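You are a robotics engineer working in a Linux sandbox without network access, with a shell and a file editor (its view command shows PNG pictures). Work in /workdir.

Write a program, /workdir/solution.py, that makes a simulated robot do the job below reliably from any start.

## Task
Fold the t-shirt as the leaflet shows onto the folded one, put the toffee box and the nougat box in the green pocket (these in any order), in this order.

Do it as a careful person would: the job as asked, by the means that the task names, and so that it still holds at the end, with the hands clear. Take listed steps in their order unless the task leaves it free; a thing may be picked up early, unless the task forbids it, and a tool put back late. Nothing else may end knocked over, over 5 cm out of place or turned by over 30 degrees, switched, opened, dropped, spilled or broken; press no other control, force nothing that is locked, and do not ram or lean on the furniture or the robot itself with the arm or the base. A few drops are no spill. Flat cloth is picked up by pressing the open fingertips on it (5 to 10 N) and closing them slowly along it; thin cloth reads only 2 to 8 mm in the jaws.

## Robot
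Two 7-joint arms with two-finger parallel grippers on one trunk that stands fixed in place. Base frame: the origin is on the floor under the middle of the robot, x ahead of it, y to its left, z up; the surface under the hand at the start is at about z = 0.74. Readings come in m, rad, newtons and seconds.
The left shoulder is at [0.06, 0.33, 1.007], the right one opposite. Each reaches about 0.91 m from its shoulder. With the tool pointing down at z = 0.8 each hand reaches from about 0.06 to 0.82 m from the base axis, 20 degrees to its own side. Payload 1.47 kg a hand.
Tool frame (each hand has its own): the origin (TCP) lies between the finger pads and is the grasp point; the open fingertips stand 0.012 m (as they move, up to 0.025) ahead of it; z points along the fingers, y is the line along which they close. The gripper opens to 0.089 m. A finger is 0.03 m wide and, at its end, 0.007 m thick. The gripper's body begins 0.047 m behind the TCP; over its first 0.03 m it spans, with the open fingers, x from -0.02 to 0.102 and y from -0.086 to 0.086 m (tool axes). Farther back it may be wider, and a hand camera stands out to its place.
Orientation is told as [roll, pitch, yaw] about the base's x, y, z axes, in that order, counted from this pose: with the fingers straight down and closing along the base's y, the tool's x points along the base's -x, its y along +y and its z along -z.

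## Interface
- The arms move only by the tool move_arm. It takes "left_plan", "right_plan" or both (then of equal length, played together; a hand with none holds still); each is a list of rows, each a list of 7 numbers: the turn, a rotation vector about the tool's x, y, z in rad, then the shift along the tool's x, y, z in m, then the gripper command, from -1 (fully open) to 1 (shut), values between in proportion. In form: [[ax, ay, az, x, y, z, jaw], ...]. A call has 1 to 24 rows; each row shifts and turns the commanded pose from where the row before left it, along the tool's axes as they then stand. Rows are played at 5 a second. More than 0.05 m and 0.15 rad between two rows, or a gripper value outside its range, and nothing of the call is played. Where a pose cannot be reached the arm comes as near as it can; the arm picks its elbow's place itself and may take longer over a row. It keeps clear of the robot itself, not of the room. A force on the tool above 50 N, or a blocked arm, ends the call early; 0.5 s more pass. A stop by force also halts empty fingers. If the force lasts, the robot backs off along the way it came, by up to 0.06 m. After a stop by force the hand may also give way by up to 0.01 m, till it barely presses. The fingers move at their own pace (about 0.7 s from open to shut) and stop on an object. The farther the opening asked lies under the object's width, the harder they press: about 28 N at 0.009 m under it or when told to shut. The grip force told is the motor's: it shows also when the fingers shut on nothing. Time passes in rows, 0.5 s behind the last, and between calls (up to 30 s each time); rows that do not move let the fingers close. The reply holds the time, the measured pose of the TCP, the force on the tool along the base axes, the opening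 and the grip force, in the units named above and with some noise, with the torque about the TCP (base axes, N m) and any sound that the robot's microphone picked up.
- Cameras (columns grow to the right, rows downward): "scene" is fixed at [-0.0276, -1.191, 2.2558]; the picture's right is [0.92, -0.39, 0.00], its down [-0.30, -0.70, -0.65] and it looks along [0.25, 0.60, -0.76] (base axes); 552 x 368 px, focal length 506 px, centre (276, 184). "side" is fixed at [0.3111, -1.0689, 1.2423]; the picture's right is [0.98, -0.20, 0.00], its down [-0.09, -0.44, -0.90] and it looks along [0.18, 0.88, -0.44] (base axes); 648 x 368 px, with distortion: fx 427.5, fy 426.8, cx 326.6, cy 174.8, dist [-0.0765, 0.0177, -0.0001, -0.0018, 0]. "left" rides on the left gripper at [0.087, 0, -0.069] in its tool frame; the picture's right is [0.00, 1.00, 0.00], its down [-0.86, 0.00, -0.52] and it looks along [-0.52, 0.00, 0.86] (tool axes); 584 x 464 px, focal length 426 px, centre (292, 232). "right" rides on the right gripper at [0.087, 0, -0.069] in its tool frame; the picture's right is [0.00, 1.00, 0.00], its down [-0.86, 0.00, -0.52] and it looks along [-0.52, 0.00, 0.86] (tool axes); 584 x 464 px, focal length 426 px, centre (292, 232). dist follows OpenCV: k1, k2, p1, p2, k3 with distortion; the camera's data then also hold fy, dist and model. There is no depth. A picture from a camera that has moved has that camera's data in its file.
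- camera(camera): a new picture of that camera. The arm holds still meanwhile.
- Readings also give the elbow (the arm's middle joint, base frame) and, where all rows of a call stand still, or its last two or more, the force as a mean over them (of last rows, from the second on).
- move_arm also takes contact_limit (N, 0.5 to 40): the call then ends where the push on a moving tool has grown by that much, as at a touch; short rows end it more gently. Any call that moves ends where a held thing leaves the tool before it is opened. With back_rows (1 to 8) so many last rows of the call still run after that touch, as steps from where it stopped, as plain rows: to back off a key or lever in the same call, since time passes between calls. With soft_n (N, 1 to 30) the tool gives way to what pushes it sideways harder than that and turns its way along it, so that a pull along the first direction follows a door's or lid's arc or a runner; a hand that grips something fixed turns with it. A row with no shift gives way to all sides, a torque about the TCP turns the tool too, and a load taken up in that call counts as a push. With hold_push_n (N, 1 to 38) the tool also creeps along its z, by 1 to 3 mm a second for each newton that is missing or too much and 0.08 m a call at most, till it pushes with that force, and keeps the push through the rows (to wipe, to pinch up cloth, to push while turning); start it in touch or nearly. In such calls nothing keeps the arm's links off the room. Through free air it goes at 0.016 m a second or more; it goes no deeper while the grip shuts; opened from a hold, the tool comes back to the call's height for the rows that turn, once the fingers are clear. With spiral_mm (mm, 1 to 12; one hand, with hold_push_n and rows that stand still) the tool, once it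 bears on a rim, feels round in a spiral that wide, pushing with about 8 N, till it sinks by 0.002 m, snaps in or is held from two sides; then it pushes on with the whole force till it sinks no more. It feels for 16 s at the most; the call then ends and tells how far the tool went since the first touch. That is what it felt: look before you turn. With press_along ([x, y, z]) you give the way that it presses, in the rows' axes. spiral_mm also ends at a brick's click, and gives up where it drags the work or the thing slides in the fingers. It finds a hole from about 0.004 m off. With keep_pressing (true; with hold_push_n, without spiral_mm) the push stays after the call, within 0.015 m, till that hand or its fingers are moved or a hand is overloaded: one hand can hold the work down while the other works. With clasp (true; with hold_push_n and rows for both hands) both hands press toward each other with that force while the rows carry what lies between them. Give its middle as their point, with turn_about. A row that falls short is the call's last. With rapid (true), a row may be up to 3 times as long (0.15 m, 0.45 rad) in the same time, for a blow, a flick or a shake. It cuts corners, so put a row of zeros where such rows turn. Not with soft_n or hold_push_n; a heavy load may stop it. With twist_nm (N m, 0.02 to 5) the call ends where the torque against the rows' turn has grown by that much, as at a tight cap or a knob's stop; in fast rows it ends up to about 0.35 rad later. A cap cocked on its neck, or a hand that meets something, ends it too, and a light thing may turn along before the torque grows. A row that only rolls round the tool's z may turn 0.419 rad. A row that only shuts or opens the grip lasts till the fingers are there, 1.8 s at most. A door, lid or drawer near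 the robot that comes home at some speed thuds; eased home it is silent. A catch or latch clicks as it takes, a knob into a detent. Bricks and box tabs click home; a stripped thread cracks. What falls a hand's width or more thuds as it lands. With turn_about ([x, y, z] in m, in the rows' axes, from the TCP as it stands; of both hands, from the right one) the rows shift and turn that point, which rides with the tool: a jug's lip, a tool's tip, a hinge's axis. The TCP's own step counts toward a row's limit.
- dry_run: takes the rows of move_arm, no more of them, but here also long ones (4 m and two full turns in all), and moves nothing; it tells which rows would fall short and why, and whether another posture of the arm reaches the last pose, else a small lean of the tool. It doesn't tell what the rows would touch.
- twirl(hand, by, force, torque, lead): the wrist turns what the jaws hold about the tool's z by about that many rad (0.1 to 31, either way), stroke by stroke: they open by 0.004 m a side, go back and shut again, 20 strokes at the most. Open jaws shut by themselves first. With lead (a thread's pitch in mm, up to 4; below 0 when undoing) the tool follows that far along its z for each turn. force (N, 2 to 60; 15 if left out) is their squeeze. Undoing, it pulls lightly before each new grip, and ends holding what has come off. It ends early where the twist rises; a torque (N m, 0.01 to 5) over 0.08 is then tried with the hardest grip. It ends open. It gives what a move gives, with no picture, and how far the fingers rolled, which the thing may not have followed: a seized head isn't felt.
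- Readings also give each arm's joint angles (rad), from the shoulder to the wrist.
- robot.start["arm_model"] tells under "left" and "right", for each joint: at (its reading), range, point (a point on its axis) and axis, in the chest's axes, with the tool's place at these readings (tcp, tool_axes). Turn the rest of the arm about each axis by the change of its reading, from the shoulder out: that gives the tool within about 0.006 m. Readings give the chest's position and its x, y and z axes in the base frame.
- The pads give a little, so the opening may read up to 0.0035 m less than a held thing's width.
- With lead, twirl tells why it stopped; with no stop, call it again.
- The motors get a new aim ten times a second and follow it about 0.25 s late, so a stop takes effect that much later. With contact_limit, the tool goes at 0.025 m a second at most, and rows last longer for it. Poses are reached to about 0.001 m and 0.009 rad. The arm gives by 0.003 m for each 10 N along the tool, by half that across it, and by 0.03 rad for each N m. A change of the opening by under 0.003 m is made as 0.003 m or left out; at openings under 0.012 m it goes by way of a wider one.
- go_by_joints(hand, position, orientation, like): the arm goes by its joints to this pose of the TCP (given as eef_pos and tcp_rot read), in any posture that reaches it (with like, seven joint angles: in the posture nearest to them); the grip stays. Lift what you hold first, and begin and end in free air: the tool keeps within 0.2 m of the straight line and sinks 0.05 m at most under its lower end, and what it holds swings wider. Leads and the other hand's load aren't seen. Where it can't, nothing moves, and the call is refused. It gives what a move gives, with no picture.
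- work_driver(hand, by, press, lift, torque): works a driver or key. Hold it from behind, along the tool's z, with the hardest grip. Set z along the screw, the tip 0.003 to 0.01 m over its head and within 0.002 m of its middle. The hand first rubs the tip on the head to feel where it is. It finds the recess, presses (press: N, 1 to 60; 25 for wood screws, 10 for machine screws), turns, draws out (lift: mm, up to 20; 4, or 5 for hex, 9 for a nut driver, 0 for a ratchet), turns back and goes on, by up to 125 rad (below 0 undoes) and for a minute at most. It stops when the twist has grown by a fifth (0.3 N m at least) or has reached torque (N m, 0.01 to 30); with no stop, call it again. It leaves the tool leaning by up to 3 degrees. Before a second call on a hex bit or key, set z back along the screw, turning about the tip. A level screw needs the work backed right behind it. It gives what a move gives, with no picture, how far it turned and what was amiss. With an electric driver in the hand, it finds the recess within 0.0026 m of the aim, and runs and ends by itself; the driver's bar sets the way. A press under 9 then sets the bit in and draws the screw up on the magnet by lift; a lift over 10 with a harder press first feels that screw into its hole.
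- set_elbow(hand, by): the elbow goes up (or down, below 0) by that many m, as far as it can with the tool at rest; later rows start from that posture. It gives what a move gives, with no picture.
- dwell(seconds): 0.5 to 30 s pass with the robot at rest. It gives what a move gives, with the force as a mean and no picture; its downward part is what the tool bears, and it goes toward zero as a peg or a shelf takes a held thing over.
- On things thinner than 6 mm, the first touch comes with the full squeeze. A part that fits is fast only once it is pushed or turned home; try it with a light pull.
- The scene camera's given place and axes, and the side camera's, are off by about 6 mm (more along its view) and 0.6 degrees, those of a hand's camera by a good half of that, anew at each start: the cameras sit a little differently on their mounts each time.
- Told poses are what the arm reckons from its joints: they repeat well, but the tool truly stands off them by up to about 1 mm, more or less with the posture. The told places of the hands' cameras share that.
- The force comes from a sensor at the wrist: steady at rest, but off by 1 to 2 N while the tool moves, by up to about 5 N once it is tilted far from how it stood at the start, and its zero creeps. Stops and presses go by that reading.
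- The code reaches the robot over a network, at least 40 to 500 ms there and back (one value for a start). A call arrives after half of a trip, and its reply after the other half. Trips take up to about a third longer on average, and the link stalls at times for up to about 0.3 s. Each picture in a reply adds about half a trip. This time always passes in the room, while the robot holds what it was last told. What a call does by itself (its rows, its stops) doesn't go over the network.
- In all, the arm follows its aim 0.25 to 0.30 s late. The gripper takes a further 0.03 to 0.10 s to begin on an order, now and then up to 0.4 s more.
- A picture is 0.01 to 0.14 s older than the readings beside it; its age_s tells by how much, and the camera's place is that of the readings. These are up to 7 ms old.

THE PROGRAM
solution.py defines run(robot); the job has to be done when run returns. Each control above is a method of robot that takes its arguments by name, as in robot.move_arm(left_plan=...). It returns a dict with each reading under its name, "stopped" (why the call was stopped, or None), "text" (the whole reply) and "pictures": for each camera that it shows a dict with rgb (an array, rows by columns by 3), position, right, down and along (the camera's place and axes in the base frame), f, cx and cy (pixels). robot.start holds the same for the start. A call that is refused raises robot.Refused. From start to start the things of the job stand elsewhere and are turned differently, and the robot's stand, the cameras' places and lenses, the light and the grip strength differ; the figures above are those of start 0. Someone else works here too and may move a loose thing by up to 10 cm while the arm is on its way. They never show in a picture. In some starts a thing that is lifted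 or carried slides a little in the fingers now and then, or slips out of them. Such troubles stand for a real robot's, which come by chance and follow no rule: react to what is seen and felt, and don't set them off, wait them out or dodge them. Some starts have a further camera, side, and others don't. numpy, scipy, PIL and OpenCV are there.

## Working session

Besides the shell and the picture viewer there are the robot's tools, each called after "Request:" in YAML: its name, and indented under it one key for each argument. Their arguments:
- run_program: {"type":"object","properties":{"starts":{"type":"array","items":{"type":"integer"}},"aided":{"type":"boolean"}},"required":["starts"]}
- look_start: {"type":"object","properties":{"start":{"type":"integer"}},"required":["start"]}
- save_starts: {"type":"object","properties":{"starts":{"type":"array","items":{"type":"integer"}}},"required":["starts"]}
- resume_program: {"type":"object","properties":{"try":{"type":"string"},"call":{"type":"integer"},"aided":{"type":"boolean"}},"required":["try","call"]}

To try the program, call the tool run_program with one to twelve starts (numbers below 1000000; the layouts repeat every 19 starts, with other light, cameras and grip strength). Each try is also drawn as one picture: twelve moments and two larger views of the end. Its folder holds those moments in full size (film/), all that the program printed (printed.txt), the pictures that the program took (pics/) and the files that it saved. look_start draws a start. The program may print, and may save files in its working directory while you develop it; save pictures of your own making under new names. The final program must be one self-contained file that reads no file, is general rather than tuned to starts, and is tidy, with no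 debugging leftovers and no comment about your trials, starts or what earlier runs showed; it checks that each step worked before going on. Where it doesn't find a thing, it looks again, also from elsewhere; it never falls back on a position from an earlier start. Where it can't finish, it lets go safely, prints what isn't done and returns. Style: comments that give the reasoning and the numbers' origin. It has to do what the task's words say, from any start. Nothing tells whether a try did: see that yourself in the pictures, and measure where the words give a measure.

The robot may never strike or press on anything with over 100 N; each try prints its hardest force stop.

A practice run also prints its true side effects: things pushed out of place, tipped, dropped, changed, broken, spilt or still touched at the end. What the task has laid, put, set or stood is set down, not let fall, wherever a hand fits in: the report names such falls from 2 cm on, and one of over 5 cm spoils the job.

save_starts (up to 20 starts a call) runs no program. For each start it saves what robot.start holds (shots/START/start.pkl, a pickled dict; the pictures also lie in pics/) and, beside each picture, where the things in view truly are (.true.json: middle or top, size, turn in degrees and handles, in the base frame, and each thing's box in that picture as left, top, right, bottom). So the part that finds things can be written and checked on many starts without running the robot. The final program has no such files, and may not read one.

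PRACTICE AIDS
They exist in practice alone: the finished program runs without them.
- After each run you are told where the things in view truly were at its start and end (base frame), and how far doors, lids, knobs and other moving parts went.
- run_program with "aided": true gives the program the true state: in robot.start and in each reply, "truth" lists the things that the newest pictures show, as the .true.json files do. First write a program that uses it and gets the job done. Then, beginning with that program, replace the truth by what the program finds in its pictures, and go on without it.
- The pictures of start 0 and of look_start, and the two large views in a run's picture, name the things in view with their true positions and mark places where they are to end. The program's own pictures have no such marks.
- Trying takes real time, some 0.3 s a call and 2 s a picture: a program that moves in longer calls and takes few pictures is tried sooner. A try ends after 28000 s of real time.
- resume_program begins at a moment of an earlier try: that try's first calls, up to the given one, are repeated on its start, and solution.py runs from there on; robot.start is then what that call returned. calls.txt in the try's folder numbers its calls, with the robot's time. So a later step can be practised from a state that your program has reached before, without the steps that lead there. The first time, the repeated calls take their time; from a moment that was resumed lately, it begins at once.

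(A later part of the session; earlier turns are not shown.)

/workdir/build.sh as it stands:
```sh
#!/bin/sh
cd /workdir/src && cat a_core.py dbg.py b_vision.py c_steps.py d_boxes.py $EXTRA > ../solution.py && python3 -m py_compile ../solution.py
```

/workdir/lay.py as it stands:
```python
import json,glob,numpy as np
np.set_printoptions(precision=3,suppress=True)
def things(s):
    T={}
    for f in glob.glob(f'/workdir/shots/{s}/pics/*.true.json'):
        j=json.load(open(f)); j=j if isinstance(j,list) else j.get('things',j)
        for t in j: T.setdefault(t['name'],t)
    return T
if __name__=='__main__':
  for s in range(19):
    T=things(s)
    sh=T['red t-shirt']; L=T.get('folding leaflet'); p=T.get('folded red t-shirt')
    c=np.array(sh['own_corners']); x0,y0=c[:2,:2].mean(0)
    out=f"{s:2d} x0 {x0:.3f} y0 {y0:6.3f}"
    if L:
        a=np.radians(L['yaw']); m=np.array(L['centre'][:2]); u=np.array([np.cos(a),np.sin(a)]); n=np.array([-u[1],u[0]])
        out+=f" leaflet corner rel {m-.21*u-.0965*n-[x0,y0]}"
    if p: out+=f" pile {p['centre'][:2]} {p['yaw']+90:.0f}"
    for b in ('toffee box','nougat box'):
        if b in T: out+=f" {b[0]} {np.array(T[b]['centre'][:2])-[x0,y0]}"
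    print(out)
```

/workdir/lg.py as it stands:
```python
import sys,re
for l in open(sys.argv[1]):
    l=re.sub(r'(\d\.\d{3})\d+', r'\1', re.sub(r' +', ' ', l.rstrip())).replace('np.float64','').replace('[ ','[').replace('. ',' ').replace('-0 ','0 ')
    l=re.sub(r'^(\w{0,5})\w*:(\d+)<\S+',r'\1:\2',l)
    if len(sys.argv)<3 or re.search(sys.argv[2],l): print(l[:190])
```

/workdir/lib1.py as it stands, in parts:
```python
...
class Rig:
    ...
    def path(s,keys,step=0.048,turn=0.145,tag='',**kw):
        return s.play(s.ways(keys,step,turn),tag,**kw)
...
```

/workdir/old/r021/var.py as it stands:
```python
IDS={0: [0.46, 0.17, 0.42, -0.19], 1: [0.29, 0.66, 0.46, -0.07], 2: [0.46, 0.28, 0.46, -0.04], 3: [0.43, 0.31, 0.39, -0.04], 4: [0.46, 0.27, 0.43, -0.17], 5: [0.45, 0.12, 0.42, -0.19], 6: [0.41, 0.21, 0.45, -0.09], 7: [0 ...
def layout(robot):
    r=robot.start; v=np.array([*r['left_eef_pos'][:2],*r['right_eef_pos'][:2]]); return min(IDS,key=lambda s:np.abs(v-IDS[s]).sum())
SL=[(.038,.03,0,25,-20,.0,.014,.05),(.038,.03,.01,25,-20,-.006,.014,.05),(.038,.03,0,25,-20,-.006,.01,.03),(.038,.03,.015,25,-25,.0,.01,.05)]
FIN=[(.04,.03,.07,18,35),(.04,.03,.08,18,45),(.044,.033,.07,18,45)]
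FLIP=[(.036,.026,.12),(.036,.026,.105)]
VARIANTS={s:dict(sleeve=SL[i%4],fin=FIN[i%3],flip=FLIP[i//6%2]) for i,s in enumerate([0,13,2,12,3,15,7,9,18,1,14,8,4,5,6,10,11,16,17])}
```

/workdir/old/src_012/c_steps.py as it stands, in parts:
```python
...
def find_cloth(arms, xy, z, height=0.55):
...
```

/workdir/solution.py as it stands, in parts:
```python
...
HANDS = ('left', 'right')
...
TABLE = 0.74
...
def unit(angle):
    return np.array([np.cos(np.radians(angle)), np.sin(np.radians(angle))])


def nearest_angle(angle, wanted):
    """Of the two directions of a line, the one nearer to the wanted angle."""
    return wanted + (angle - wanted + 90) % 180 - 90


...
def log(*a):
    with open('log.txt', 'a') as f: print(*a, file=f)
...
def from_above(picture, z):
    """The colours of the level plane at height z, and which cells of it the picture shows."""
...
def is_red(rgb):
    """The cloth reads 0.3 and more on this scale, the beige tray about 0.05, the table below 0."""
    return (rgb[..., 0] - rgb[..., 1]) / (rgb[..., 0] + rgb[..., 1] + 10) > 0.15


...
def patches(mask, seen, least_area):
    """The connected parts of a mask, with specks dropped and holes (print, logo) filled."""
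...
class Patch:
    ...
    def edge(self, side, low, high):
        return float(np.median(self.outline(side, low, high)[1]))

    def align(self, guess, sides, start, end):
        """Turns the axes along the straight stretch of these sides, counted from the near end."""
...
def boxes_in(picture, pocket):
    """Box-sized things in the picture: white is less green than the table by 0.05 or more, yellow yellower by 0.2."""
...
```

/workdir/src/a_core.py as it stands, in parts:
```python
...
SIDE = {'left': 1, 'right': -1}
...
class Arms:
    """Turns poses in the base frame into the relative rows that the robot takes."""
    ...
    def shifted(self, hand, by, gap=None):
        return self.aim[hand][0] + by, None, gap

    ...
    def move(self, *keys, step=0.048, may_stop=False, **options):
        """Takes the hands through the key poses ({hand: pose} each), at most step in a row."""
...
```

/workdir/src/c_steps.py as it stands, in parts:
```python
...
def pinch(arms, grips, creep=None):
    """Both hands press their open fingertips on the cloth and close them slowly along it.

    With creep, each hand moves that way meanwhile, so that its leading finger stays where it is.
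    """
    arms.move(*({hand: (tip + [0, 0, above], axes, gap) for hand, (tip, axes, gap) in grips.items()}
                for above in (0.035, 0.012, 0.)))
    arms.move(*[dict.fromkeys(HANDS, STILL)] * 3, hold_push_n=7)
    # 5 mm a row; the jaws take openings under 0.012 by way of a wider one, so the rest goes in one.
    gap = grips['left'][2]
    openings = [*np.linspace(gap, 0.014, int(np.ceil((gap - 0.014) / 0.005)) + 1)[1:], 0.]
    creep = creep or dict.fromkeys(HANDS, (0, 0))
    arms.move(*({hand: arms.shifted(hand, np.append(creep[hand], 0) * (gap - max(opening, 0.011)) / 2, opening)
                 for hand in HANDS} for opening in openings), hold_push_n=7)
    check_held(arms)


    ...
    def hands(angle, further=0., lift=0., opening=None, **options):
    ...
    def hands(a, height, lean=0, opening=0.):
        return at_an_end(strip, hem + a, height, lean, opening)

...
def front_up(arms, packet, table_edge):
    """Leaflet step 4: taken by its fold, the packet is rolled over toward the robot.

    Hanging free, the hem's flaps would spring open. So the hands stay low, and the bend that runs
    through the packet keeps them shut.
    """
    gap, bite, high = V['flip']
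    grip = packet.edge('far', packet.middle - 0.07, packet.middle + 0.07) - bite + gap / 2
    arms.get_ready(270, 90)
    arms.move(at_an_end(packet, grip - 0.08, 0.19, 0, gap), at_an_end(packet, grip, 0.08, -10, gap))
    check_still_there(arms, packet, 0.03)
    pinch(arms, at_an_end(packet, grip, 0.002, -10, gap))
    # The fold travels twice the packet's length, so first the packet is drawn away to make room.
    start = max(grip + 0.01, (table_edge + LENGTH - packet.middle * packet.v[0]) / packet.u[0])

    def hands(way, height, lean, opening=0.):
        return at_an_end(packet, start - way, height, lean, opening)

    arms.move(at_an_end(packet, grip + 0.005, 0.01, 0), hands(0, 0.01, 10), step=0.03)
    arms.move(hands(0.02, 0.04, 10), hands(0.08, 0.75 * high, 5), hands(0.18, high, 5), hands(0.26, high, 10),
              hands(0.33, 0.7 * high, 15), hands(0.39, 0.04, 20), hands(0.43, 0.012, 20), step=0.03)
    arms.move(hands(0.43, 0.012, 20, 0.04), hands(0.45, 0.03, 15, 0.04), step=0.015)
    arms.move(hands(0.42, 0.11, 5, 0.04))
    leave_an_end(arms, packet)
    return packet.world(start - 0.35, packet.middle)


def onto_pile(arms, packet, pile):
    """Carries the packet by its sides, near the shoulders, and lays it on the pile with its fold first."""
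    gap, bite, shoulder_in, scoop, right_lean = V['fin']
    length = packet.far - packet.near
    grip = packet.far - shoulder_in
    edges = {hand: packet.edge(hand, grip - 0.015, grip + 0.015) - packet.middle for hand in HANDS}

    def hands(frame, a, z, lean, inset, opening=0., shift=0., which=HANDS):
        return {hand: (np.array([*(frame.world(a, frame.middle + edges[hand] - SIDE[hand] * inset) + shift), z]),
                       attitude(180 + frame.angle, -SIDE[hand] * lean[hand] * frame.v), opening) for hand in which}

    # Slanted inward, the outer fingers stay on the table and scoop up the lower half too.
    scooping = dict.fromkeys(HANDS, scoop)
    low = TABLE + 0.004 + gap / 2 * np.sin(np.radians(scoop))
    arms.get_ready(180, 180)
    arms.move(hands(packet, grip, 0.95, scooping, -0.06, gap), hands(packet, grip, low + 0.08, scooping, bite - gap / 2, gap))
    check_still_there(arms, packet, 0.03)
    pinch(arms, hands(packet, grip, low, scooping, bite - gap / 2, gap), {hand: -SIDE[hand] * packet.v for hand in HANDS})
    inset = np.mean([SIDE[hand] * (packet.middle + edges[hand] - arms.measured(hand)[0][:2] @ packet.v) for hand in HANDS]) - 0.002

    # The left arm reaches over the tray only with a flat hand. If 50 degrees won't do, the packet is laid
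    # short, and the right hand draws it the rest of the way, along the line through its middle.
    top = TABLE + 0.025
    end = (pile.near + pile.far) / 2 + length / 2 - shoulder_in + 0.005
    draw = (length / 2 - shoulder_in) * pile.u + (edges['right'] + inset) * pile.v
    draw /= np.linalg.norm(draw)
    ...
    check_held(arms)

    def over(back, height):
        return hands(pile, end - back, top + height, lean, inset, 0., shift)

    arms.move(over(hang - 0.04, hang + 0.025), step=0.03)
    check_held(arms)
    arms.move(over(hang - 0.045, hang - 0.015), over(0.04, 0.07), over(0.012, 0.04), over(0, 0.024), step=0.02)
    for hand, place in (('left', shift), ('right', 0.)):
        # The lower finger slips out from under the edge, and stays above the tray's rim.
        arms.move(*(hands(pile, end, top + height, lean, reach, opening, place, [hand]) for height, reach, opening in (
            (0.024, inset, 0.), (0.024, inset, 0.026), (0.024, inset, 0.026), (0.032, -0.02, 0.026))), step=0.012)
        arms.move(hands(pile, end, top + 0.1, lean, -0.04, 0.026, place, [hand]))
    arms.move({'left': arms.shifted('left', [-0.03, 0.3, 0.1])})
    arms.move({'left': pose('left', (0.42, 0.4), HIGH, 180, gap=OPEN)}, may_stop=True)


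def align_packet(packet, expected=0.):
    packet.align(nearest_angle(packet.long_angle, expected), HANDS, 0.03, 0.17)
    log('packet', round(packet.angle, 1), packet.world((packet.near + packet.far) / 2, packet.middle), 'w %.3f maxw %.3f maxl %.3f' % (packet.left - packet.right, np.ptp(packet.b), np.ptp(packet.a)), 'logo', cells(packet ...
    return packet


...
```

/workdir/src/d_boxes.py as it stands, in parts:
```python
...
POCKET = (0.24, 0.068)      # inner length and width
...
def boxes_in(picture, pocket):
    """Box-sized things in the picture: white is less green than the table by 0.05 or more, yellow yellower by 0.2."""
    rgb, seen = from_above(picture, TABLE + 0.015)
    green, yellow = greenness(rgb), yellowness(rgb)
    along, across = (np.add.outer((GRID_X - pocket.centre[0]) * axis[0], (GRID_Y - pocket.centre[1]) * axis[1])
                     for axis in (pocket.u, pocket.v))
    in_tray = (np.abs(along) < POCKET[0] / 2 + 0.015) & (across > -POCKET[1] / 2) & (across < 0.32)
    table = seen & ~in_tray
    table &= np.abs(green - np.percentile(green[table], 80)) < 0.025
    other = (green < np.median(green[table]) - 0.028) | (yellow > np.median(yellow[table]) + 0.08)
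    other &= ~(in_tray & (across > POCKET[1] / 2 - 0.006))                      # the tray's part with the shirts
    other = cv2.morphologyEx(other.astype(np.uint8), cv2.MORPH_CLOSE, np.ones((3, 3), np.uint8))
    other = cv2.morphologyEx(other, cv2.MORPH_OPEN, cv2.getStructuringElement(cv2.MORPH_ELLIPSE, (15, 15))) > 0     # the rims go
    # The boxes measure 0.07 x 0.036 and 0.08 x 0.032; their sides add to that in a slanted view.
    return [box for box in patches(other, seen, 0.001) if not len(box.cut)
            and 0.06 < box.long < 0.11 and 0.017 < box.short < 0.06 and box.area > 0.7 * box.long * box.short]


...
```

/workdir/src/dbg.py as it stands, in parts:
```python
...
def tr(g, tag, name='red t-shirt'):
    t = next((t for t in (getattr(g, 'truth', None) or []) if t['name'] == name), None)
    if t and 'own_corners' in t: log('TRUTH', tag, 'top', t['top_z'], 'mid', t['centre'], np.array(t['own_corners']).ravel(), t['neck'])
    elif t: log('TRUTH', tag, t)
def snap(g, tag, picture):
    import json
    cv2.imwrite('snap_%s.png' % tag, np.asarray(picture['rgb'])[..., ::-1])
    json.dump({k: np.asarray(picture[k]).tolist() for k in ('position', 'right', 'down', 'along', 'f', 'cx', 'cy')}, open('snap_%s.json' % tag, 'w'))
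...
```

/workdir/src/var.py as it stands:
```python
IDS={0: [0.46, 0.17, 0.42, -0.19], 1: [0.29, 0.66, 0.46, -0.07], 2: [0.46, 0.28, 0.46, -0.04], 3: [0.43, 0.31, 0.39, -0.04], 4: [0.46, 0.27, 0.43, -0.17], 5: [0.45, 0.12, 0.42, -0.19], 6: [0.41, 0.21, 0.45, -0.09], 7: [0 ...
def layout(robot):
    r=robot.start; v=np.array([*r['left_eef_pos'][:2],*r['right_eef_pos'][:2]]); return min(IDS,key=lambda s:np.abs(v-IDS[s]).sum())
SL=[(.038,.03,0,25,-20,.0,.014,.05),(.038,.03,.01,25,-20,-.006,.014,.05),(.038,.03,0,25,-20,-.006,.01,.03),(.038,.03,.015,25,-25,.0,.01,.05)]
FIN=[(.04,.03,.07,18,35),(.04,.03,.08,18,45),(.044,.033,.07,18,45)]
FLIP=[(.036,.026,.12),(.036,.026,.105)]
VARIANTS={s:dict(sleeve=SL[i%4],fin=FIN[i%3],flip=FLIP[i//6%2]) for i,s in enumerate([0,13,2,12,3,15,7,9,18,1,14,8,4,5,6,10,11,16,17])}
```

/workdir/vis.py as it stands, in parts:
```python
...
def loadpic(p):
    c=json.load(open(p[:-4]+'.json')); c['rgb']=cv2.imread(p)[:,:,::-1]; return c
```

View /workdir/v/a.png

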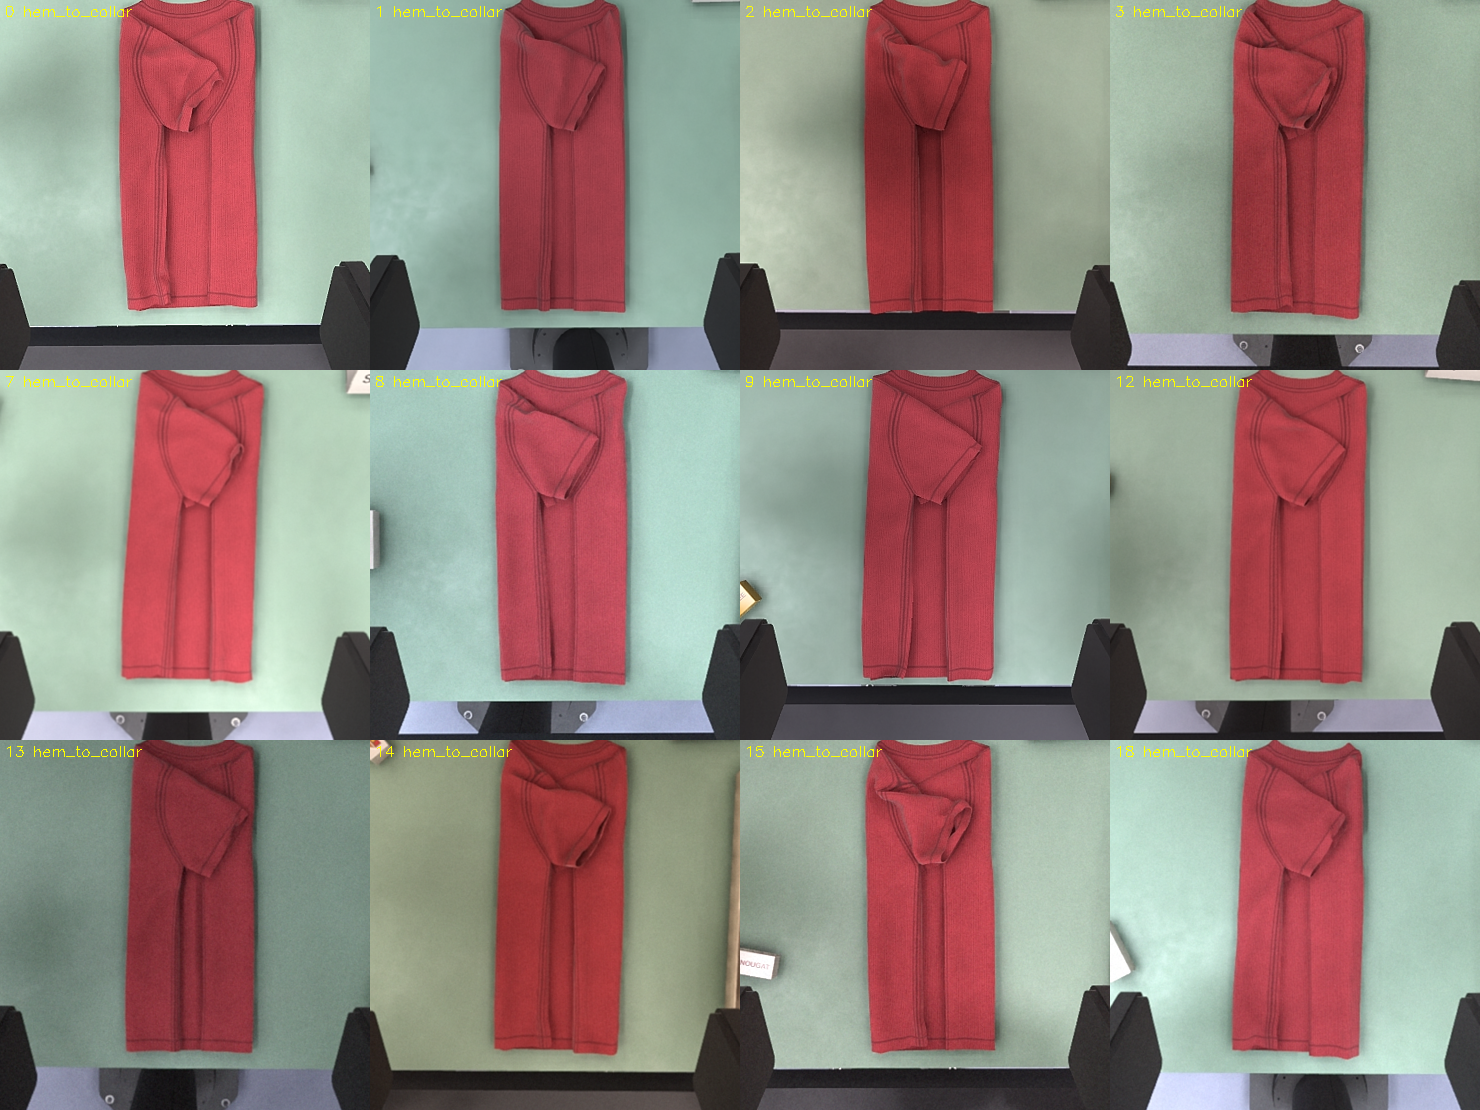

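```bash
cd /workdir && python3 lay.py | cut -c1-200; grep -h -A12 leaflet shots/2/pics/*scene.true.json | tr -d ' \n' | cut -c1-400; echo; for s in 0 13 2 12 3 15 7 9 18 1 14 8; do echo "$s $(grep -E '^front_up:62[45]' runs/021_start$s/log.txt | head -4 | sed -E 's/.* ([lr]) t [0-9.]+ (\[[^]]*\]).*clear ([-0-9.]+).* q (\[[^]]*\]).*/\1\2 \4/; s/ +/ /g' | sed -n '2,4p' | tr '\n' ' ')"; done
```

```text
 0 x0 0.220 y0 -0.029 pile [0.361, -0.504] 5 t [0.108 0.309] n [0.244 0.414]
 1 x0 0.369 y0  0.120 pile [0.529, -0.355] 6 t [0.21  0.252] n [0.371 0.332]
 2 x0 0.194 y0  0.100 leaflet corner rel [ 0.442 -0.201] pile [0.355, -0.354] -3 t [0.192 0.322] n [0.378 0.294]
 3 x0 0.270 y0  0.070 t [0.195 0.399] n [0.26  0.288]
 4 x0 0.210 y0  0.004 pile [0.39, -0.426] 0 t [0.187 0.387] n [0.14  0.267]
 5 x0 0.220 y0 -0.080 pile [0.374, -0.517] 5 t [0.067 0.31 ] n [0.334 0.289]
 6 x0 0.270 y0  0.021 pile [0.439, -0.42] 7 t [0.165 0.302] n [0.27  0.389]
 7 x0 0.284 y0 -0.003 t [0.116 0.325] n [0.364 0.282]
 8 x0 0.270 y0 -0.080 pile [0.424, -0.496] -7 t [0.19  0.339] n [0.201 0.243]
 9 x0 0.203 y0  0.050 leaflet corner rel [ 0.453 -0.238] pile [0.395, -0.403] -5 t [0.101 0.232] n [0.222 0.297]
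10 x0 0.270 y0 -0.029 pile [0.424, -0.44] 1 t [0.216 0.363] n [0.371 0.334]
11 x0 0.271 y0 -0.009 pile [0.411, -0.48] 1 t [0.339 0.321] n [0.175 0.348]
12 x0 0.270 y0 -0.080 leaflet corner rel [ 0.43  -0.195] pile [0.413, -0.534] 6 t [0.277 0.287] n [0.346 0.38 ]
13 x0 0.320 y0 -0.029 leaflet corner rel [ 0.445 -0.218] pile [0.478, -0.471] -15 t [0.084 0.333] n [0.355 0.349]
14 x0 0.220 y0  0.021 leaflet corner rel [ 0.437 -0.188] pile [0.388, -0.376] -3 t [0.049 0.302] n [0.442 0.237]
15 x0 0.220 y0 -0.080 leaflet corner rel [ 0.433 -0.164] pile [0.371, -0.495] -6 t [0.21  0.297] n [0.123 0.229]
16 x0 0.222 y0 -0.004 leaflet corner rel [ 0.394 -0.24 ] pile [0.375, -0.483] 0 t [0.111 0.263] n [0.366 0.345]
17 x0 0.220 y0 -0.029 pile [0.378, -0.453] -14 t [0.257 0.434] n [0.429 0.228]
18 x0 0.373 y0  0.098 pile [0.515, -0.342] 1 t [0.206 0.375] n [0.143 0.236]
{"time_s":0.0,"things":[{"name":"redt-shirt","centre":[0.425,0.097,0.742],"corners":[[0.195,0.266,0.742],[0.192,-0.067,0.742],[0.537,-0.156,0.743],[0.542,0.348,0.743]],"top_z":0.748,"own_corners":[[0.195,0.266,0.742],[0.192,-0.067,0.742],[0.537,-0.156,0.743],[0.542,0.348,0.743]],"lies_open":1.0,"neck":[0.628,0.095,0.742],"box":[90,145,293,272]},{"name":"toffeebox","centre":[0.385,0.421,0.751],"siz

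0 r[ 0.657 -0.105 0.753] [ 0.3 0.7 0.1 1.7 -0.1 0.6 2. ] l[0.232 0.046 0.755] [-0. -0.3 1.2 2.9 -0.4 0.1 3.1] r[ 0.227 -0.084 0.753] [ 0.2 -0.3 1.1 3. -0.1 0.3 3. ] 
13 r[ 0.757 -0.115 0.753] [ 0.3 1. 0.1 1.1 -0. 0.8 1.8] l[ 0.319 -0.016 0.754] [ 2. 0.3 -1. 2.6 -0.4 0.2 3.1] r[ 0.33 -0.145 0.755] [ 0. -0.2 0.6 2.9 -0.5 0.1 2.6] 
2 r[ 0.628 -0.012 0.754] [ 0.4 0.7 0.1 1.6 -0.2 0.6 2.2] l[0.199 0.115 0.756] [ 0.4 -0.4 0.9 3. -0. 0.5 3. ] r[ 0.202 -0.019 0.755] [-0. -0.3 1.4 2.9 -0.1 0.2 3.1] 
12 r[ 0.711 -0.149 0.755] [ 0.2 0.8 0. 1.5 -0. 0.7 1.8] l[ 0.279 -0.02 0.756] [ 2.5 0.5 -1.2 2.6 0.6 0.2 2.3] r[ 0.281 -0.15 0.756] [ 0.2 -0.3 0.6 3. -0.2 0.4 2.6] 
3 r[ 0.705 -0.031 0.755] [ 0.4 0.9 0.1 1.3 -0.1 0.8 2.1] l[0.275 0.099 0.756] [ 0.1 -0.2 0.8 2.9 -0.4 0.2 2.9] r[ 0.276 -0.034 0.753] [-0.5 -0.2 1.5 2.8 -0.4 0.1 3.1] 
15 r[ 0.653 -0.178 0.755] [ 0.2 0.6 0. 1.8 -0. 0.5 1.9] l[0.24 0. 0.756] [ 2.8 0.5 -1.3 2.8 0.7 0.2 2.2] r[ 0.226 -0.133 0.758] [ 0.3 -0.4 0.9 3. -0.1 0.5 3. ] 
7 r[ 0.727 -0.081 0.754] [ 0.3 0.9 0.1 1.3 -0.1 0.8 1.9] l[0.292 0.037 0.755] [ 2.6 0.5 -1.4 2.8 0.8 0.2 2.2] r[ 0.298 -0.096 0.753] [-0.2 -0.2 1. 2.9 -0.7 0.1 3. ] 
9 r[ 0.637 -0.076 0.753] [ 0.4 0.6 0.1 1.8 -0.1 0.5 2.2] l[0.224 0.097 0.757] [ 0.4 -0.3 0.8 3. -0.2 0.4 2.9] r[ 0.211 -0.032 0.754] [-0. -0.4 1.4 2.9 0. 0.2 3.1] 
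18 r[ 0.808 -0.095 0.753] [ 0.3 1.1 0.1 1. -0.1 0.7 1.9] l[0.382 0.045 0.754] [ 1.3 0.2 -0.6 2.6 -0.8 0.1 3. ] r[ 0.379 -0.087 0.754] [ 2. 0.2 -1.2 2.8 0.3 -0. 2.2] 
1 r[ 0.81 -0.08 0.754] [ 0.3 1.1 0.1 1. -0.1 0.7 1.9] l[0.38 0.049 0.754] [ 1.5 0.2 -0.8 2.6 -0.7 0.1 3. ] r[ 0.38 -0.083 0.754] [ 2. 0.2 -1.1 2.8 0.3 -0. 2.1] 
14 r[ 0.657 -0.08 0.753] [ 0.3 0.7 0.1 1.7 -0.1 0.6 2. ] l[0.228 0.053 0.755] [ 3.1 0.6 -1.5 2.9 1.1 0.3 2.1] r[ 0.227 -0.078 0.753] [ 0.2 -0.3 1.1 3. -0.2 0.2 3. ] 
8 r[ 0.706 -0.178 0.755] [0.2 0.7 0. 1.6 0. 0.6 1.8] l[ 0.278 -0.049 0.754] [ 2.1 0.3 -1. 2.6 -0.3 0.2 3. ] r[ 0.277 -0.181 0.757] [ 0.3 -0.3 0.5 3. -0.1 0.5 2.5] 
```

```bash
cd /workdir && python3 snaps.py 021 packet 0.76 0.16 300 && python3 - <<'E'
import cv2
a=cv2.imread('v/a.png'); print(a.shape)
E
for s in 0 15 8 3; do grep -E '^slide' runs/021_start$s/log.txt | python3 -c "
import sys,re
print($s,[re.search(r'F (\[[^]]*\])',l).group(1) for l in sys.stdin][1:3])"; done
```

```text
(900, 1500, 3)
0 ['[-0.8, 0.0, 2.2]', '[1.1, -0.4, 3.4]']
15 ['[0.6, 0.1, 2.2]', '[1.6, -0.5, 4.0]']
8 ['[-0.2, -0.1, 2.4]', '[1.5, -0.3, 3.8]']
3 ['[0.2, -0.1, 2.7]', '[0.8, 0.0, 4.2]']
```

View /workdir/v/a.png

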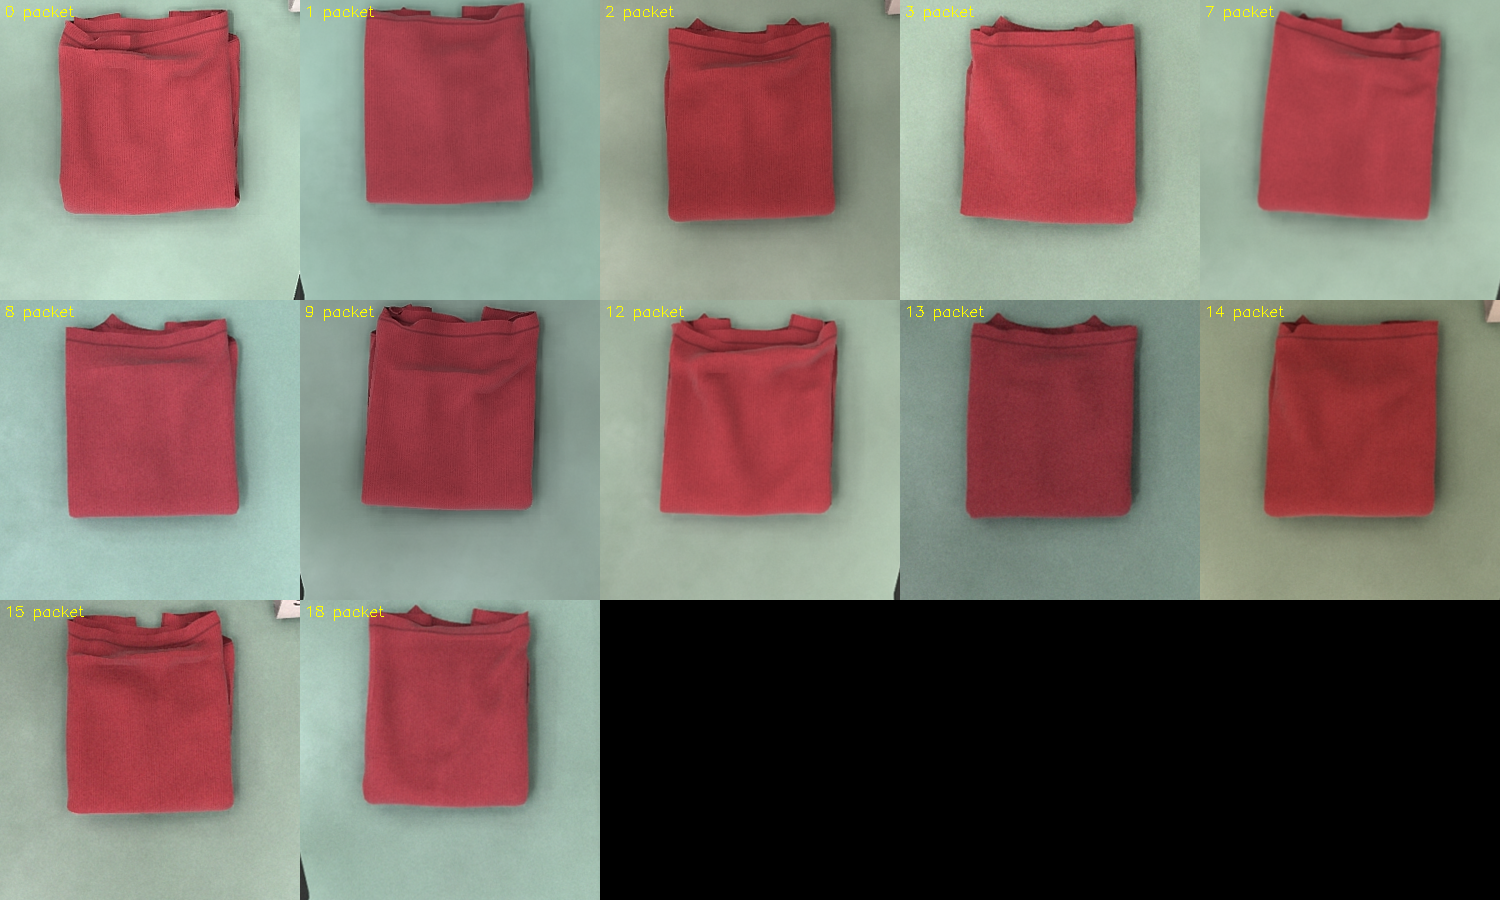

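```bash
cd /workdir && cat vis.py | head -20; tail -32 src/x1.py | cut -c1-220; python3 - <<'E'
import vis,glob
exec(open('solution.py').read())
over={0:12,15:12,8:8,1:4,12:3,3:2,18:2,13:0,2:-4,7:0,9:-6,14:-5}
for s in over:
    p=vis.loadpic(f'runs/021_start{s}/snap_hem_to_collar.png'); rgb,seen=from_above(p,TABLE+.005)
    c=max(patches(is_red(rgb),seen,.02),key=lambda c:c.area); c.align(0.,HANDS,.05,.38)
    E=lambda side,t0,t1:round(1000*(c.edge(side,c.near+t0,c.near+t1)-c.middle))
    print(s,over[s],round(c.angle,1),'L',[E('left',t,t+.04) for t in (.005,.05,.12,.2,.28,.33,.37)],'R',[E('right',t,t+.04) for t in (.005,.05,.12,.2,.28,.33,.37)])
E
```

```text
import numpy as np, cv2, pickle, json, glob
def project(c,P):
    P=np.asarray(P,float)-np.asarray(c['position'])
    z=P@np.asarray(c['along']); x=P@np.asarray(c['right'])/z; y=P@np.asarray(c['down'])/z
    if 'dist' in c:
        k1,k2,p1,p2,k3=c['dist']; r2=x*x+y*y; g=1+k1*r2+k2*r2*r2+k3*r2**3
        x,y=x*g+2*p1*x*y+p2*(r2+2*x*x), y*g+p1*(r2+2*y*y)+2*p2*x*y
    u=c['f']*x+c['cx']; v=c.get('fy',c['f'])*y+c['cy']
    u=np.where(z>0.01,u,-1e4)
    return u,v
def top(c,z=0.742,x0=0.1,x1=1.1,y0=-0.8,y1=0.8,res=0.002,grid=True):
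    xs=np.arange(x1,x0,-res); ys=np.arange(y1,y0,-res)
    X,Y=np.meshgrid(xs,ys,indexing='ij')
    u,v=project(c,np.stack([X,Y,X*0+z],-1))
    im=cv2.remap(np.ascontiguousarray(c['rgb'][:,:,::-1]),(u-.5).astype(np.float32),(v-.5).astype(np.float32),cv2.INTER_LINEAR)
    if grid:
        for x in np.arange(np.ceil(x0*10)/10,x1,.1):
            r=int(round((x1-x)/res)); im[r:r+1,::4]=(255,255,0); cv2.putText(im,f'{x:.1f}',(0,r),0,.4,(255,0,0))
        for y in np.arange(np.ceil(y0*10)/10,y1,.1):
            r=int(round((y1-y)/res)); im[::4,r:r+1]=(255,255,0); cv2.putText(im,f'{y:.1f}',(r,10),0,.4,(255,0,0))
    shot(arms, 'pinched')
    hang = length - d
    arms.move(hands(packet, at - 0.005, TABLE + 0.04, 0, 35, inset), hands(packet, at - 0.02, TABLE + hang + 0.055, 0, final_lean, inset), step=0.03)
    shot(arms, 'lifted')
    check_held(arms)
    end = (pile.near + pile.far) / 2 + length / 2 - d + 0.008
    touch = end - hang + 0.02
    top = TABLE + 0.025
    arms.move(hands(pile, touch, top + hang + 0.03, 0, final_lean, inset), step=0.03)
    shot(arms, 'carried', 'side')
    arms.move(hands(pile, touch + 0.005, top + hang - 0.005, 0, final_lean, inset), hands(pile, touch + 0.05, top + hang - 0.045, 0, final_lean, inset),
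              hands(pile, end - 0.045, top + 0.06, 0, final_lean, inset), hands(pile, end - 0.015, top + 0.03, 0, final_lean, inset),
              hands(pile, end, top + 0.018, 0, final_lean, inset), step=0.025)
    arms.move(hands(pile, end, top + 0.018, 0, final_lean, inset, 0.03), hands(pile, end, top + 0.018, 0, final_lean, inset, 0.03), hands(pile, end, top + 0.022, 0, final_lean, -0.025, 0.03), step=0.012)
    arms.move(hands(pile, end, top + 0.1, 0, final_lean, -0.04, 0.03))
    arms.move({'left': arms.shifted('left', [0, 0.15, 0.05])})


def run(robot):
    global V
    V = dict(flip=(0.036, 0.026, 0.12), fin=(0.04, 0.03, 0.065, 18, 55), pull=0.002)
    arms = Arms(robot)
    try:
        pile = align_packet(find_cloth(arms, (0.37, -0.52), 0.5, 0.02))
        packet = align_packet(find_cloth(arms, (0.48, -0.1), 0.46, 0.013))
        where = front_up(arms, packet, 0.22)
        packet = align_packet(find_cloth(arms, where, 0.42, 0.013)); snap(arms, 'flipped', packet.picture); tr(arms, 'flipped')
        onto_pile(arms, packet, pile)
        top = align_packet(find_cloth(arms, pile.centre, 0.4, 0.04)); tr(arms, 'final'); snap(arms, 'final', top.picture)
        snap(arms, 'slant', (arms.move({'right': pose('right', pile.centre + [0, -0.2], 0.84, 90, (0, 75), OPEN)}), arms.picture('right'))[1])
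    except (Trouble, robot.Refused) as trouble:
        print(str(trouble)[:80]); log('TROUBLE', trouble)
0 12 0.7 L [87, 92, 95, 96, 95, 95, 93] R [-94, -94, -95, -92, -95, -97, -95]
15 12 1.4 L [88, 89, 89, 88, 88, 88, 84] R [-86, -87, -89, -90, -87, -89, -89]
8 8 0.3 L [86, 88, 90, 92, 91, 91, 90] R [-88, -89, -91, -92, -91, -89, -88]
1 4 0.0 L [86, 87, 88, 88, 87, 87, 86] R [-88, -88, -88, -88, -87, -86, -83]
12 3 -1.4 L [91, 93, 93, 93, 92, 92, 89] R [-95, -94, -93, -93, -92, -93, -92]
3 2 -1.0 L [91, 91, 92, 91, 92, 93, 92] R [-89, -91, -91, -92, -92, -92, -91]
18 2 -1.7 L [90, 91, 89, 87, 86, 86, 84] R [-87, -87, -87, -88, -84, -84, -81]
13 0 -1.0 L [89, 91, 90, 88, 87, 87, 86] R [-89, -90, -89, -88, -84, -86, -85]
2 -4 0.7 L [86, 89, 90, 90, 89, 88, 87] R [-88, -88, -89, -89, -87, -89, -90]
7 0 -3.2 L [88, 90, 91, 89, 88, 87, 86] R [-93, -93, -91, -89, -88, -89, -89]
9 -6 -2.1 L [89, 92, 92, 92, 91, 90, 90] R [-94, -93, -92, -92, -90, -92, -92]
14 -5 -1.9 L [87, 88, 89, 89, 88, 89, 88] R [-87, -88, -89, -89, -87, -89, -88]
```

```bash
cd /workdir && for s in 0 15 14; do echo == $s; grep -E '^(strip|hem_to_collar|pinch:[0-9]+<hem|packet)' runs/021_start$s/log.txt | head -18 > /tmp/l.txt; python3 lg.py /tmp/l.txt | sed -E 's/ clear .* q / /' | cut -c1-130 | sed -n '1p;4,5p;8,13p;18p'; done
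```

```text
== 0
strip 0.682 [0.216 -0.048] widths [0.183, 0.19, 0.188, 0.19, 0.188] max 0.193 len 0.446
pinch:433 l t 83.3 [0.226 0.017 0.749] err [1 -1 0.] F [0.2, -0.2, 0.3] gap 0.032 0.1 [0.3 0 0.8 2.8 -0.3 0.3 3 ]
pinch:433 r t 83.3 [0.23 -0.114 0.749] err [1 0 1.] F [-0.3, 0.2, -0.1] gap 0.031 0.1 [0.3 -0.3 0.7 2.9 0.2 0.4 2.4]
pinch:440 l t 92.5 [0.228 0.016 0.743] err [1 0 2.] F [0.1, 0.3, 6.8] gap 0.005 3.2 [0.5 0 0.5 2.8 -0.4 0.2 3.1]
pinch:440 r t 92.5 [0.232 -0.112 0.744] err [2 2 4.] F [0.9, -0.4, 7.1] gap 0.007 6.7 [0.3 -0.2 0.7 2.9 0.2 0.4 2.4]
hem_t:567 l t 95.8 [0.396 0.022 0.94 ] err [0 1 -0.] F [0.1, -0.2, -0.1] gap 0.004 2.7 [0.6 -0.1 0.1 2.2 0.1 1 2.3]
hem_t:567 r t 95.8 [0.402 -0.112 0.94 ] err [1 0 0.] F [0.1, 0.1, -0.3] gap 0.004 28.2 [0.2 -0.3 0.3 2.3 0.2 1 2 ]
hem_t:568 l t 100.5 [0.62 0.024 0.765] err [0 1 0.] F [0.4, 0.0, 0.3] gap 0.003 27.5 [0.7 0.6 -0.2 1.9 -0.1 0.3 2.2]
hem_t:568 r t 100.5 [0.626 -0.108 0.765] err [1 1 -0.] F [-0.2, 0.3, 0.3] gap 0.004 27.9 [0.3 0.5 0.1 2 -0.3 0.3 2.2]
packet -0.8 [0.551 -0.044] w 0.192 maxw 0.197 maxl 0.223 logo None
== 15
strip 1.363 [0.218 -0.108] widths [0.175, 0.178, 0.177, 0.176, 0.173] max 0.180 len 0.447
pinch:433 l t 87.1 [0.227 -0.042 0.749] err [2 0 -0.] F [0.4, 0.3, 0.6] gap 0.031 0.2 [1.2 0.1 0 2.6 -0.3 0.3 3 ]
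pinch:433 r t 87.1 [0.229 -0.175 0.748] err [0 -1 -1.] F [0.2, -0.2, 0.2] gap 0.032 0.0 [0.3 -0.3 0.6 3 0.2 0.6 2.2]
pinch:440 l t 95.2 [0.23 -0.045 0.743] err [3 -2 -0.] F [0.3, 0.6, 7.3] gap 0.006 6.8 [1.2 0.2 -0.1 2.6 -0.3 0.3 3.1]
pinch:440 r t 95.2 [0.231 -0.174 0.745] err [2 0 2.] F [0.2, 0.5, 7.0] gap 0.005 3.9 [0.3 -0.3 0.6 3 0.2 0.6 2.2]
hem_t:567 l t 98.6 [0.398 -0.037 0.94 ] err [1 1 0.] F [0.5, 0.0, 0.0] gap 0.003 27.6 [0.9 0.1 -0.1 2 0.1 1 2.4]
hem_t:567 r t 98.6 [0.4 -0.17 0.94] err [-1 0 0.] F [0.1, 0.1, -0.3] gap 0.004 2.5 [0.2 -0.3 0.2 2.4 0.2 1.1 1.8]
hem_t:568 l t 102.2 [0.624 -0.032 0.766] err [0 1 1.] F [0.1, 0.4, 1.0] gap 0.003 27.7 [0.8 0.7 -0.3 1.7 0 0.4 2.2]
hem_t:568 r t 102.2 [0.627 -0.165 0.765] err [0 0 0.] F [-0.2, 0.5, 0.2] gap 0.004 2.7 [0.2 0.5 0 2.1 -0.2 0.2 2 ]
packet -1.2 [0.553 -0.101] w 0.179 maxw 0.184 maxl 0.222 logo None
== 14
strip -1.875 [0.216 -0.006] widths [0.175, 0.178, 0.177, 0.176, 0.177] max 0.179 len 0.451
pinch:433 l t 88.9 [0.229 0.061 0.748] err [0 1 -1.] F [0.1, 0.2, 0.0] gap 0.031 0.1 [0.3 -0.2 0.8 2.9 0.1 0.2 2.6]
pinch:433 r t 88.9 [0.222 -0.072 0.75 ] err [-1 0 1.] F [-0.2, 0.0, 0.1] gap 0.031 0.1 [0.3 -0.2 0.8 2.9 0.3 0.2 2.5]
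pinch:440 l t 97.2 [0.231 0.059 0.743] err [0 0 3.] F [-0.7, 0.7, 6.9] gap 0.005 4.4 [0.3 -0.1 0.8 2.9 0 0.2 2.6]
pinch:440 r t 97.2 [0.225 -0.069 0.744] err [1 3 2.] F [0.9, -0.1, 6.5] gap 0.006 4.8 [0.2 -0.2 0.9 2.9 0.2 0.2 2.6]
hem_t:567 l t 100.1 [0.401 0.055 0.941] err [0 1 1.] F [-0.1, 0.1, -0.6] gap 0.002 25.6 [0.2 -0.1 0.4 2.2 0.1 1 2.1]
hem_t:567 r t 100.1 [0.396 -0.078 0.939] err [1 0 -1.] F [-0.1, 0.1, -0.3] gap 0.003 26.0 [0.2 -0.2 0.4 2.3 0.2 1 2.1]
hem_t:568 l t 103.7 [0.631 0.046 0.766] err [0 0 1.] F [-0.2, -0.3, -0.2] gap 0.002 26.3 [0.4 0.6 0.1 1.9 -0.4 0.3 2.3]
hem_t:568 r t 103.7 [0.624 -0.085 0.764] err [-1 0 -1.] F [-0.3, -0.8, 0.0] gap 0.003 26.0 [0.3 0.5 0.1 2 -0.4 0.3 2.4]
packet -2.0 [0.55 -0.019] w 0.182 maxw 0.184 maxl 0.219 logo None
```

```bash
cd /workdir && cat > tb3.py <<'E'
import vis,glob,re,sys,os
exec(open('solution.py').read())
class P: pass
def cases(run):
    for d in sorted(glob.glob(f'runs/{run}_start*')):
        L=open(d+'/log.txt').read()
        m=re.search(r"TRUTH pocket \{.*'top': \[([-\d.]+), ([-\d.]+).*'yaw': ([-\d.]+)",L)
        if not m: continue
        pk=P(); pk.centre=np.array([float(m[1]),float(m[2])]); a=nearest_angle(float(m[3]),90); pk.u=unit(a); pk.v=unit(a+90)
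        ev=[l for l in L.split('\n') if l.startswith(('survey','hover ','stowed','TRUTH boxes'))]
        n=sum(not l.startswith('TRUTH') for l in ev)
        fs=[f for f in sorted(glob.glob(d+'/pics/*.png')) if not os.path.basename(f).startswith('000')][-n:]
        k=0
        for i,l in enumerate(ev):
            if l.startswith('TRUTH'): continue
            t=next((e for e in ev[i+1:] if e.startswith('TRUTH')),None)
            yield d,l.split()[0],fs[k],pk,eval(t[12:]) if t else []
            k+=1
if __name__=='__main__':
    from multiprocessing import Pool
    def f(c):
        d,kind,fn,pk,t=c; b=boxes_in(vis.loadpic(fn),pk); out=[]
        for x in b:
            e=min(t,key=lambda e:np.linalg.norm(x.centre-e[1][:2])) if t else None
            if e: out.append((e[0][0],*np.round(1000*np.array([(x.centre-e[1][:2])@unit(e[2]),(x.centre-e[1][:2])@unit(e[2]+90)])).astype(int).tolist(),round(nearest_angle(x.long_angle,e[2])-e[2]),round(x.long*1000),round(x.short*1000)))
        return d[5:],kind,os.path.basename(fn)[:-4],out
    R=Pool(8).map(f,[c for r in sys.argv[1:] for c in cases(r)])
    print(len(R))
    for r in R:
        if not r[3] or any(abs(o[1])>9 or abs(o[2])>9 or abs(o[3])>3 or o[4]<70 or o[4]>90 or o[5]>46 for o in r[3]): print(*r)
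E
python3 tb3.py 021; python3 - <<'E'
import cv2,numpy as np
for n in ('158','177','184'):
    im=cv2.imread(f'/workdir/runs/021_start15/pics/{n}_right.png')[...,::-1].astype(int)
    print(n,[im[230,c].tolist() for c in (100,200,240,255,270,300,330,345,380)])
E
```

```text
166
021_start1 survey 190_left []
021_start13 survey 173_left []
021_start14 survey 204_left []
021_start15 hover 158_right []
021_start15 hover 166_right [('t', -9, -1, -1, 68, 37)]
021_start15 hover 177_right []
021_start15 hover 184_right []
021_start15 hover 192_right []
021_start15 hover 199_right []
021_start15 hover 207_right []
021_start15 hover 215_right []
021_start15 hover 222_right []
021_start2 survey 129_left [('n', -3, 0, -1, 80, 35), ('t', 6, -2, -1, 61, 40)]
021_start2 hover 209_right []
021_start2 hover 219_right []
021_start2 hover 228_right []
021_start2 hover 238_right []
021_start2 hover 248_right []
021_start2 hover 257_right []
021_start7 survey 162_left []
158 [[164, 183, 164], [165, 180, 166], [145, 156, 143], [163, 131, 93], [252, 251, 253], [255, 252, 251], [255, 253, 216], [149, 161, 151], [190, 206, 189]]
177 [[163, 180, 163], [151, 165, 152], [122, 134, 121], [255, 226, 187], [255, 252, 253], [255, 255, 255], [255, 255, 239], [141, 152, 141], [175, 190, 176]]
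184 [[141, 156, 143], [138, 152, 140], [114, 126, 114], [180, 140, 97], [254, 245, 229], [247, 226, 229], [253, 238, 214], [133, 145, 135], [159, 171, 161]]
```

```bash
cd /workdir && python3 - <<'E'
p='src/d_boxes.py'; s=open(p).read()
s=s.replace("""    other &= ~(in_tray & (across > POCKET[1] / 2 - 0.006)) ""","""    other |= rgb.min(-1) > (np.median(rgb[table][:, 1]) + 255) / 2              # glare on a glossy top
    other &= ~(in_tray & (across > POCKET[1] / 2 - 0.006)) """)
open(p,'w').write(s)
E
EXTRA=var.py ./build.sh; python3 tb3.py 021; grep -n "camera" runs/021_start15/calls.txt | head -20 | tr '\n' ' '; echo; grep -n "camera" runs/021_start0/calls.txt | head -20 | tr '\n' ' '; grep -E "^(leave_an_end|look_down)" runs/021_start15/log.txt runs/021_start0/log.txt | awk '{print $1,$2,$4}' | sed -n '1,60p' | grep leave
```

```text
166
021_start1 survey 190_left []
021_start13 survey 173_left []
021_start14 survey 204_left []
021_start15 hover 158_right [('t', -8, -1, -1, 69, 38)]
021_start15 hover 222_right [('t', -8, -1, 0, 69, 38)]
021_start2 survey 129_left [('n', -3, 0, -1, 80, 35), ('t', 3, -2, -1, 68, 40)]
021_start7 survey 162_left []
5:5 8.8 s camera 7:7 10.8 s camera 9:9 14.4 s camera 18:18 43.6 s camera 20:20 46.4 s camera 29:29 69.7 s camera 34:34 85.7 s camera 44:44 111.9 s camera 51:51 128.4 s camera 56:56 138.5 s camera 66:66 159.9 s camera 68:68 162.7 s camera 73:73 174.7 s camera 78:78 182.6 s camera 88:88 203.4 s camera 91:91 208.3 s camera 94:94 214.6 s camera 99:99 221.8 s camera 103:103 229.8 s camera 113:113 243.4 s camera 
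5:5 8.5 s camera 7:7 10.8 s camera 9:9 14.2 s camera 18:18 44.0 s camera 20:20 46.5 s camera 29:29 65.5 s camera 34:34 82.0 s camera 44:44 108.6 s camera 51:51 124.0 s camera 56:56 135.5 s camera 66:66 155.8 s camera 68:68 158.6 s camera 73:73 165.3 s camera 78:78 172.4 s camera 88:88 193.7 s camera 91:91 200.0 s camera 94:94 206.1 s camera 97:97 210.6 s camera 99:99 213.0 s camera 111:111 233.1 s camera runs/021_start15/log.txt:leave_an_end:547<hem_to_collar:573 l 109.8
runs/021_start15/log.txt:leave_an_end:547<hem_to_collar:573 r 109.8
runs/021_start15/log.txt:leave_an_end:547<front_up:629 l 157.8
runs/021_start15/log.txt:leave_an_end:547<front_up:629 r 157.8
runs/021_start0/log.txt:leave_an_end:547<hem_to_collar:573 l 106.6
runs/021_start0/log.txt:leave_an_end:547<hem_to_collar:573 r 106.6
runs/021_start0/log.txt:leave_an_end:547<front_up:629 l 153.8
runs/021_start0/log.txt:leave_an_end:547<front_up:629 r 153.8
```

```bash
cd /workdir && python3 - <<'E'
p='src/c_steps.py'; s=open(p).read()
s=s.replace("arms.shifted(hand, np.append(creep[hand], 0) * (gap","arms.shifted(hand, np.array(creep[hand]) * (gap").replace("dict.fromkeys(HANDS, (0, 0))","dict.fromkeys(HANDS, (0, 0, 0))")
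s=s.replace("gap, bite, shoulder_in, scoop, right_lean = V['fin']","gap, bite, shoulder_in, scoop, sink = V['fin']; right_lean = 45")
s=s.replace("{hand: -SIDE[hand] * packet.v for hand in HANDS})","{hand: [*(-SIDE[hand] * np.cos(np.radians(scoop)) * packet.v), -sink * np.sin(np.radians(scoop))] for hand in HANDS})")
s=s.replace("for hand, place in (('left', shift), ('right', 0.)):","for hand, place in (('left', shift), ('right', -0.25 * shift)):")
s=s.replace("""hands(0.18, high, 5), hands(0.26, high, 10),
              hands(0.33, 0.7 * high, 15), hands(0.39, 0.04, 20), hands(0.43, 0.012, 20), step=0.03)
    arms.move(hands(0.43, 0.012, 20, 0.04), hands(0.45, 0.03, 15, 0.04), step=0.015)
    arms.move(hands(0.42, 0.11, 5, 0.04))""","""hands(0.18, high, 5), hands(0.26, high, 5),
              hands(0.33, 0.7 * high, 5), hands(0.39, 0.04, 5), hands(0.43, 0.012, 5), step=0.03)
    arms.move(hands(0.43, 0.012, 5, 0.04), hands(0.45, 0.025, 0, 0.04), step=0.015)
    arms.move(hands(0.43, 0.11, -5, 0.04))""")
open(p,'w').write(s)
E
cat > src/x2.py <<'E'
def next_variant():
    import fcntl
    with open('/workdir/queue.txt', 'r+') as f:
        fcntl.flock(f, fcntl.LOCK_EX); L = f.read().strip().split('\n'); f.seek(0); f.truncate(); f.write('\n'.join(L[1:]) + '\n')
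    return eval(L[0])
def run(robot):
    global V
    V = next_variant(); log('variant', V)
    arms = Arms(robot)
    try:
        packet = align_packet(find_cloth(arms, (0.32, -0.05), 0.46, 0.013))
        pile = align_packet(find_cloth(arms, (0.37, -0.5), 0.5, 0.02))
        onto_pile(arms, packet, pile)
        top = align_packet(find_cloth(arms, pile.centre, 0.48, 0.04)); tr(arms, 'final'); snap(arms, 'final', top.picture)
    except (Trouble, robot.Refused) as trouble:
        print(str(trouble)[:80]); log('TROUBLE', trouble)
E
cat > queue.txt <<'E'
dict(fin=(.052,.042,.075,18,0))
dict(fin=(.044,.034,.075,28,1))
dict(fin=(.044,.034,.075,28,1))
E
EXTRA=x2.py ./build.sh; sed -n '63,66p' runs/021_start15/calls.txt; sed -n '63,66p' runs/021_start0/calls.txt
```

```text
63 154.1 s move_arm
64 157.8 s move_arm
65 159.8 s move_arm
66 159.9 s camera
63 150.8 s move_arm
64 153.8 s move_arm
65 155.8 s move_arm
66 155.8 s camera
```

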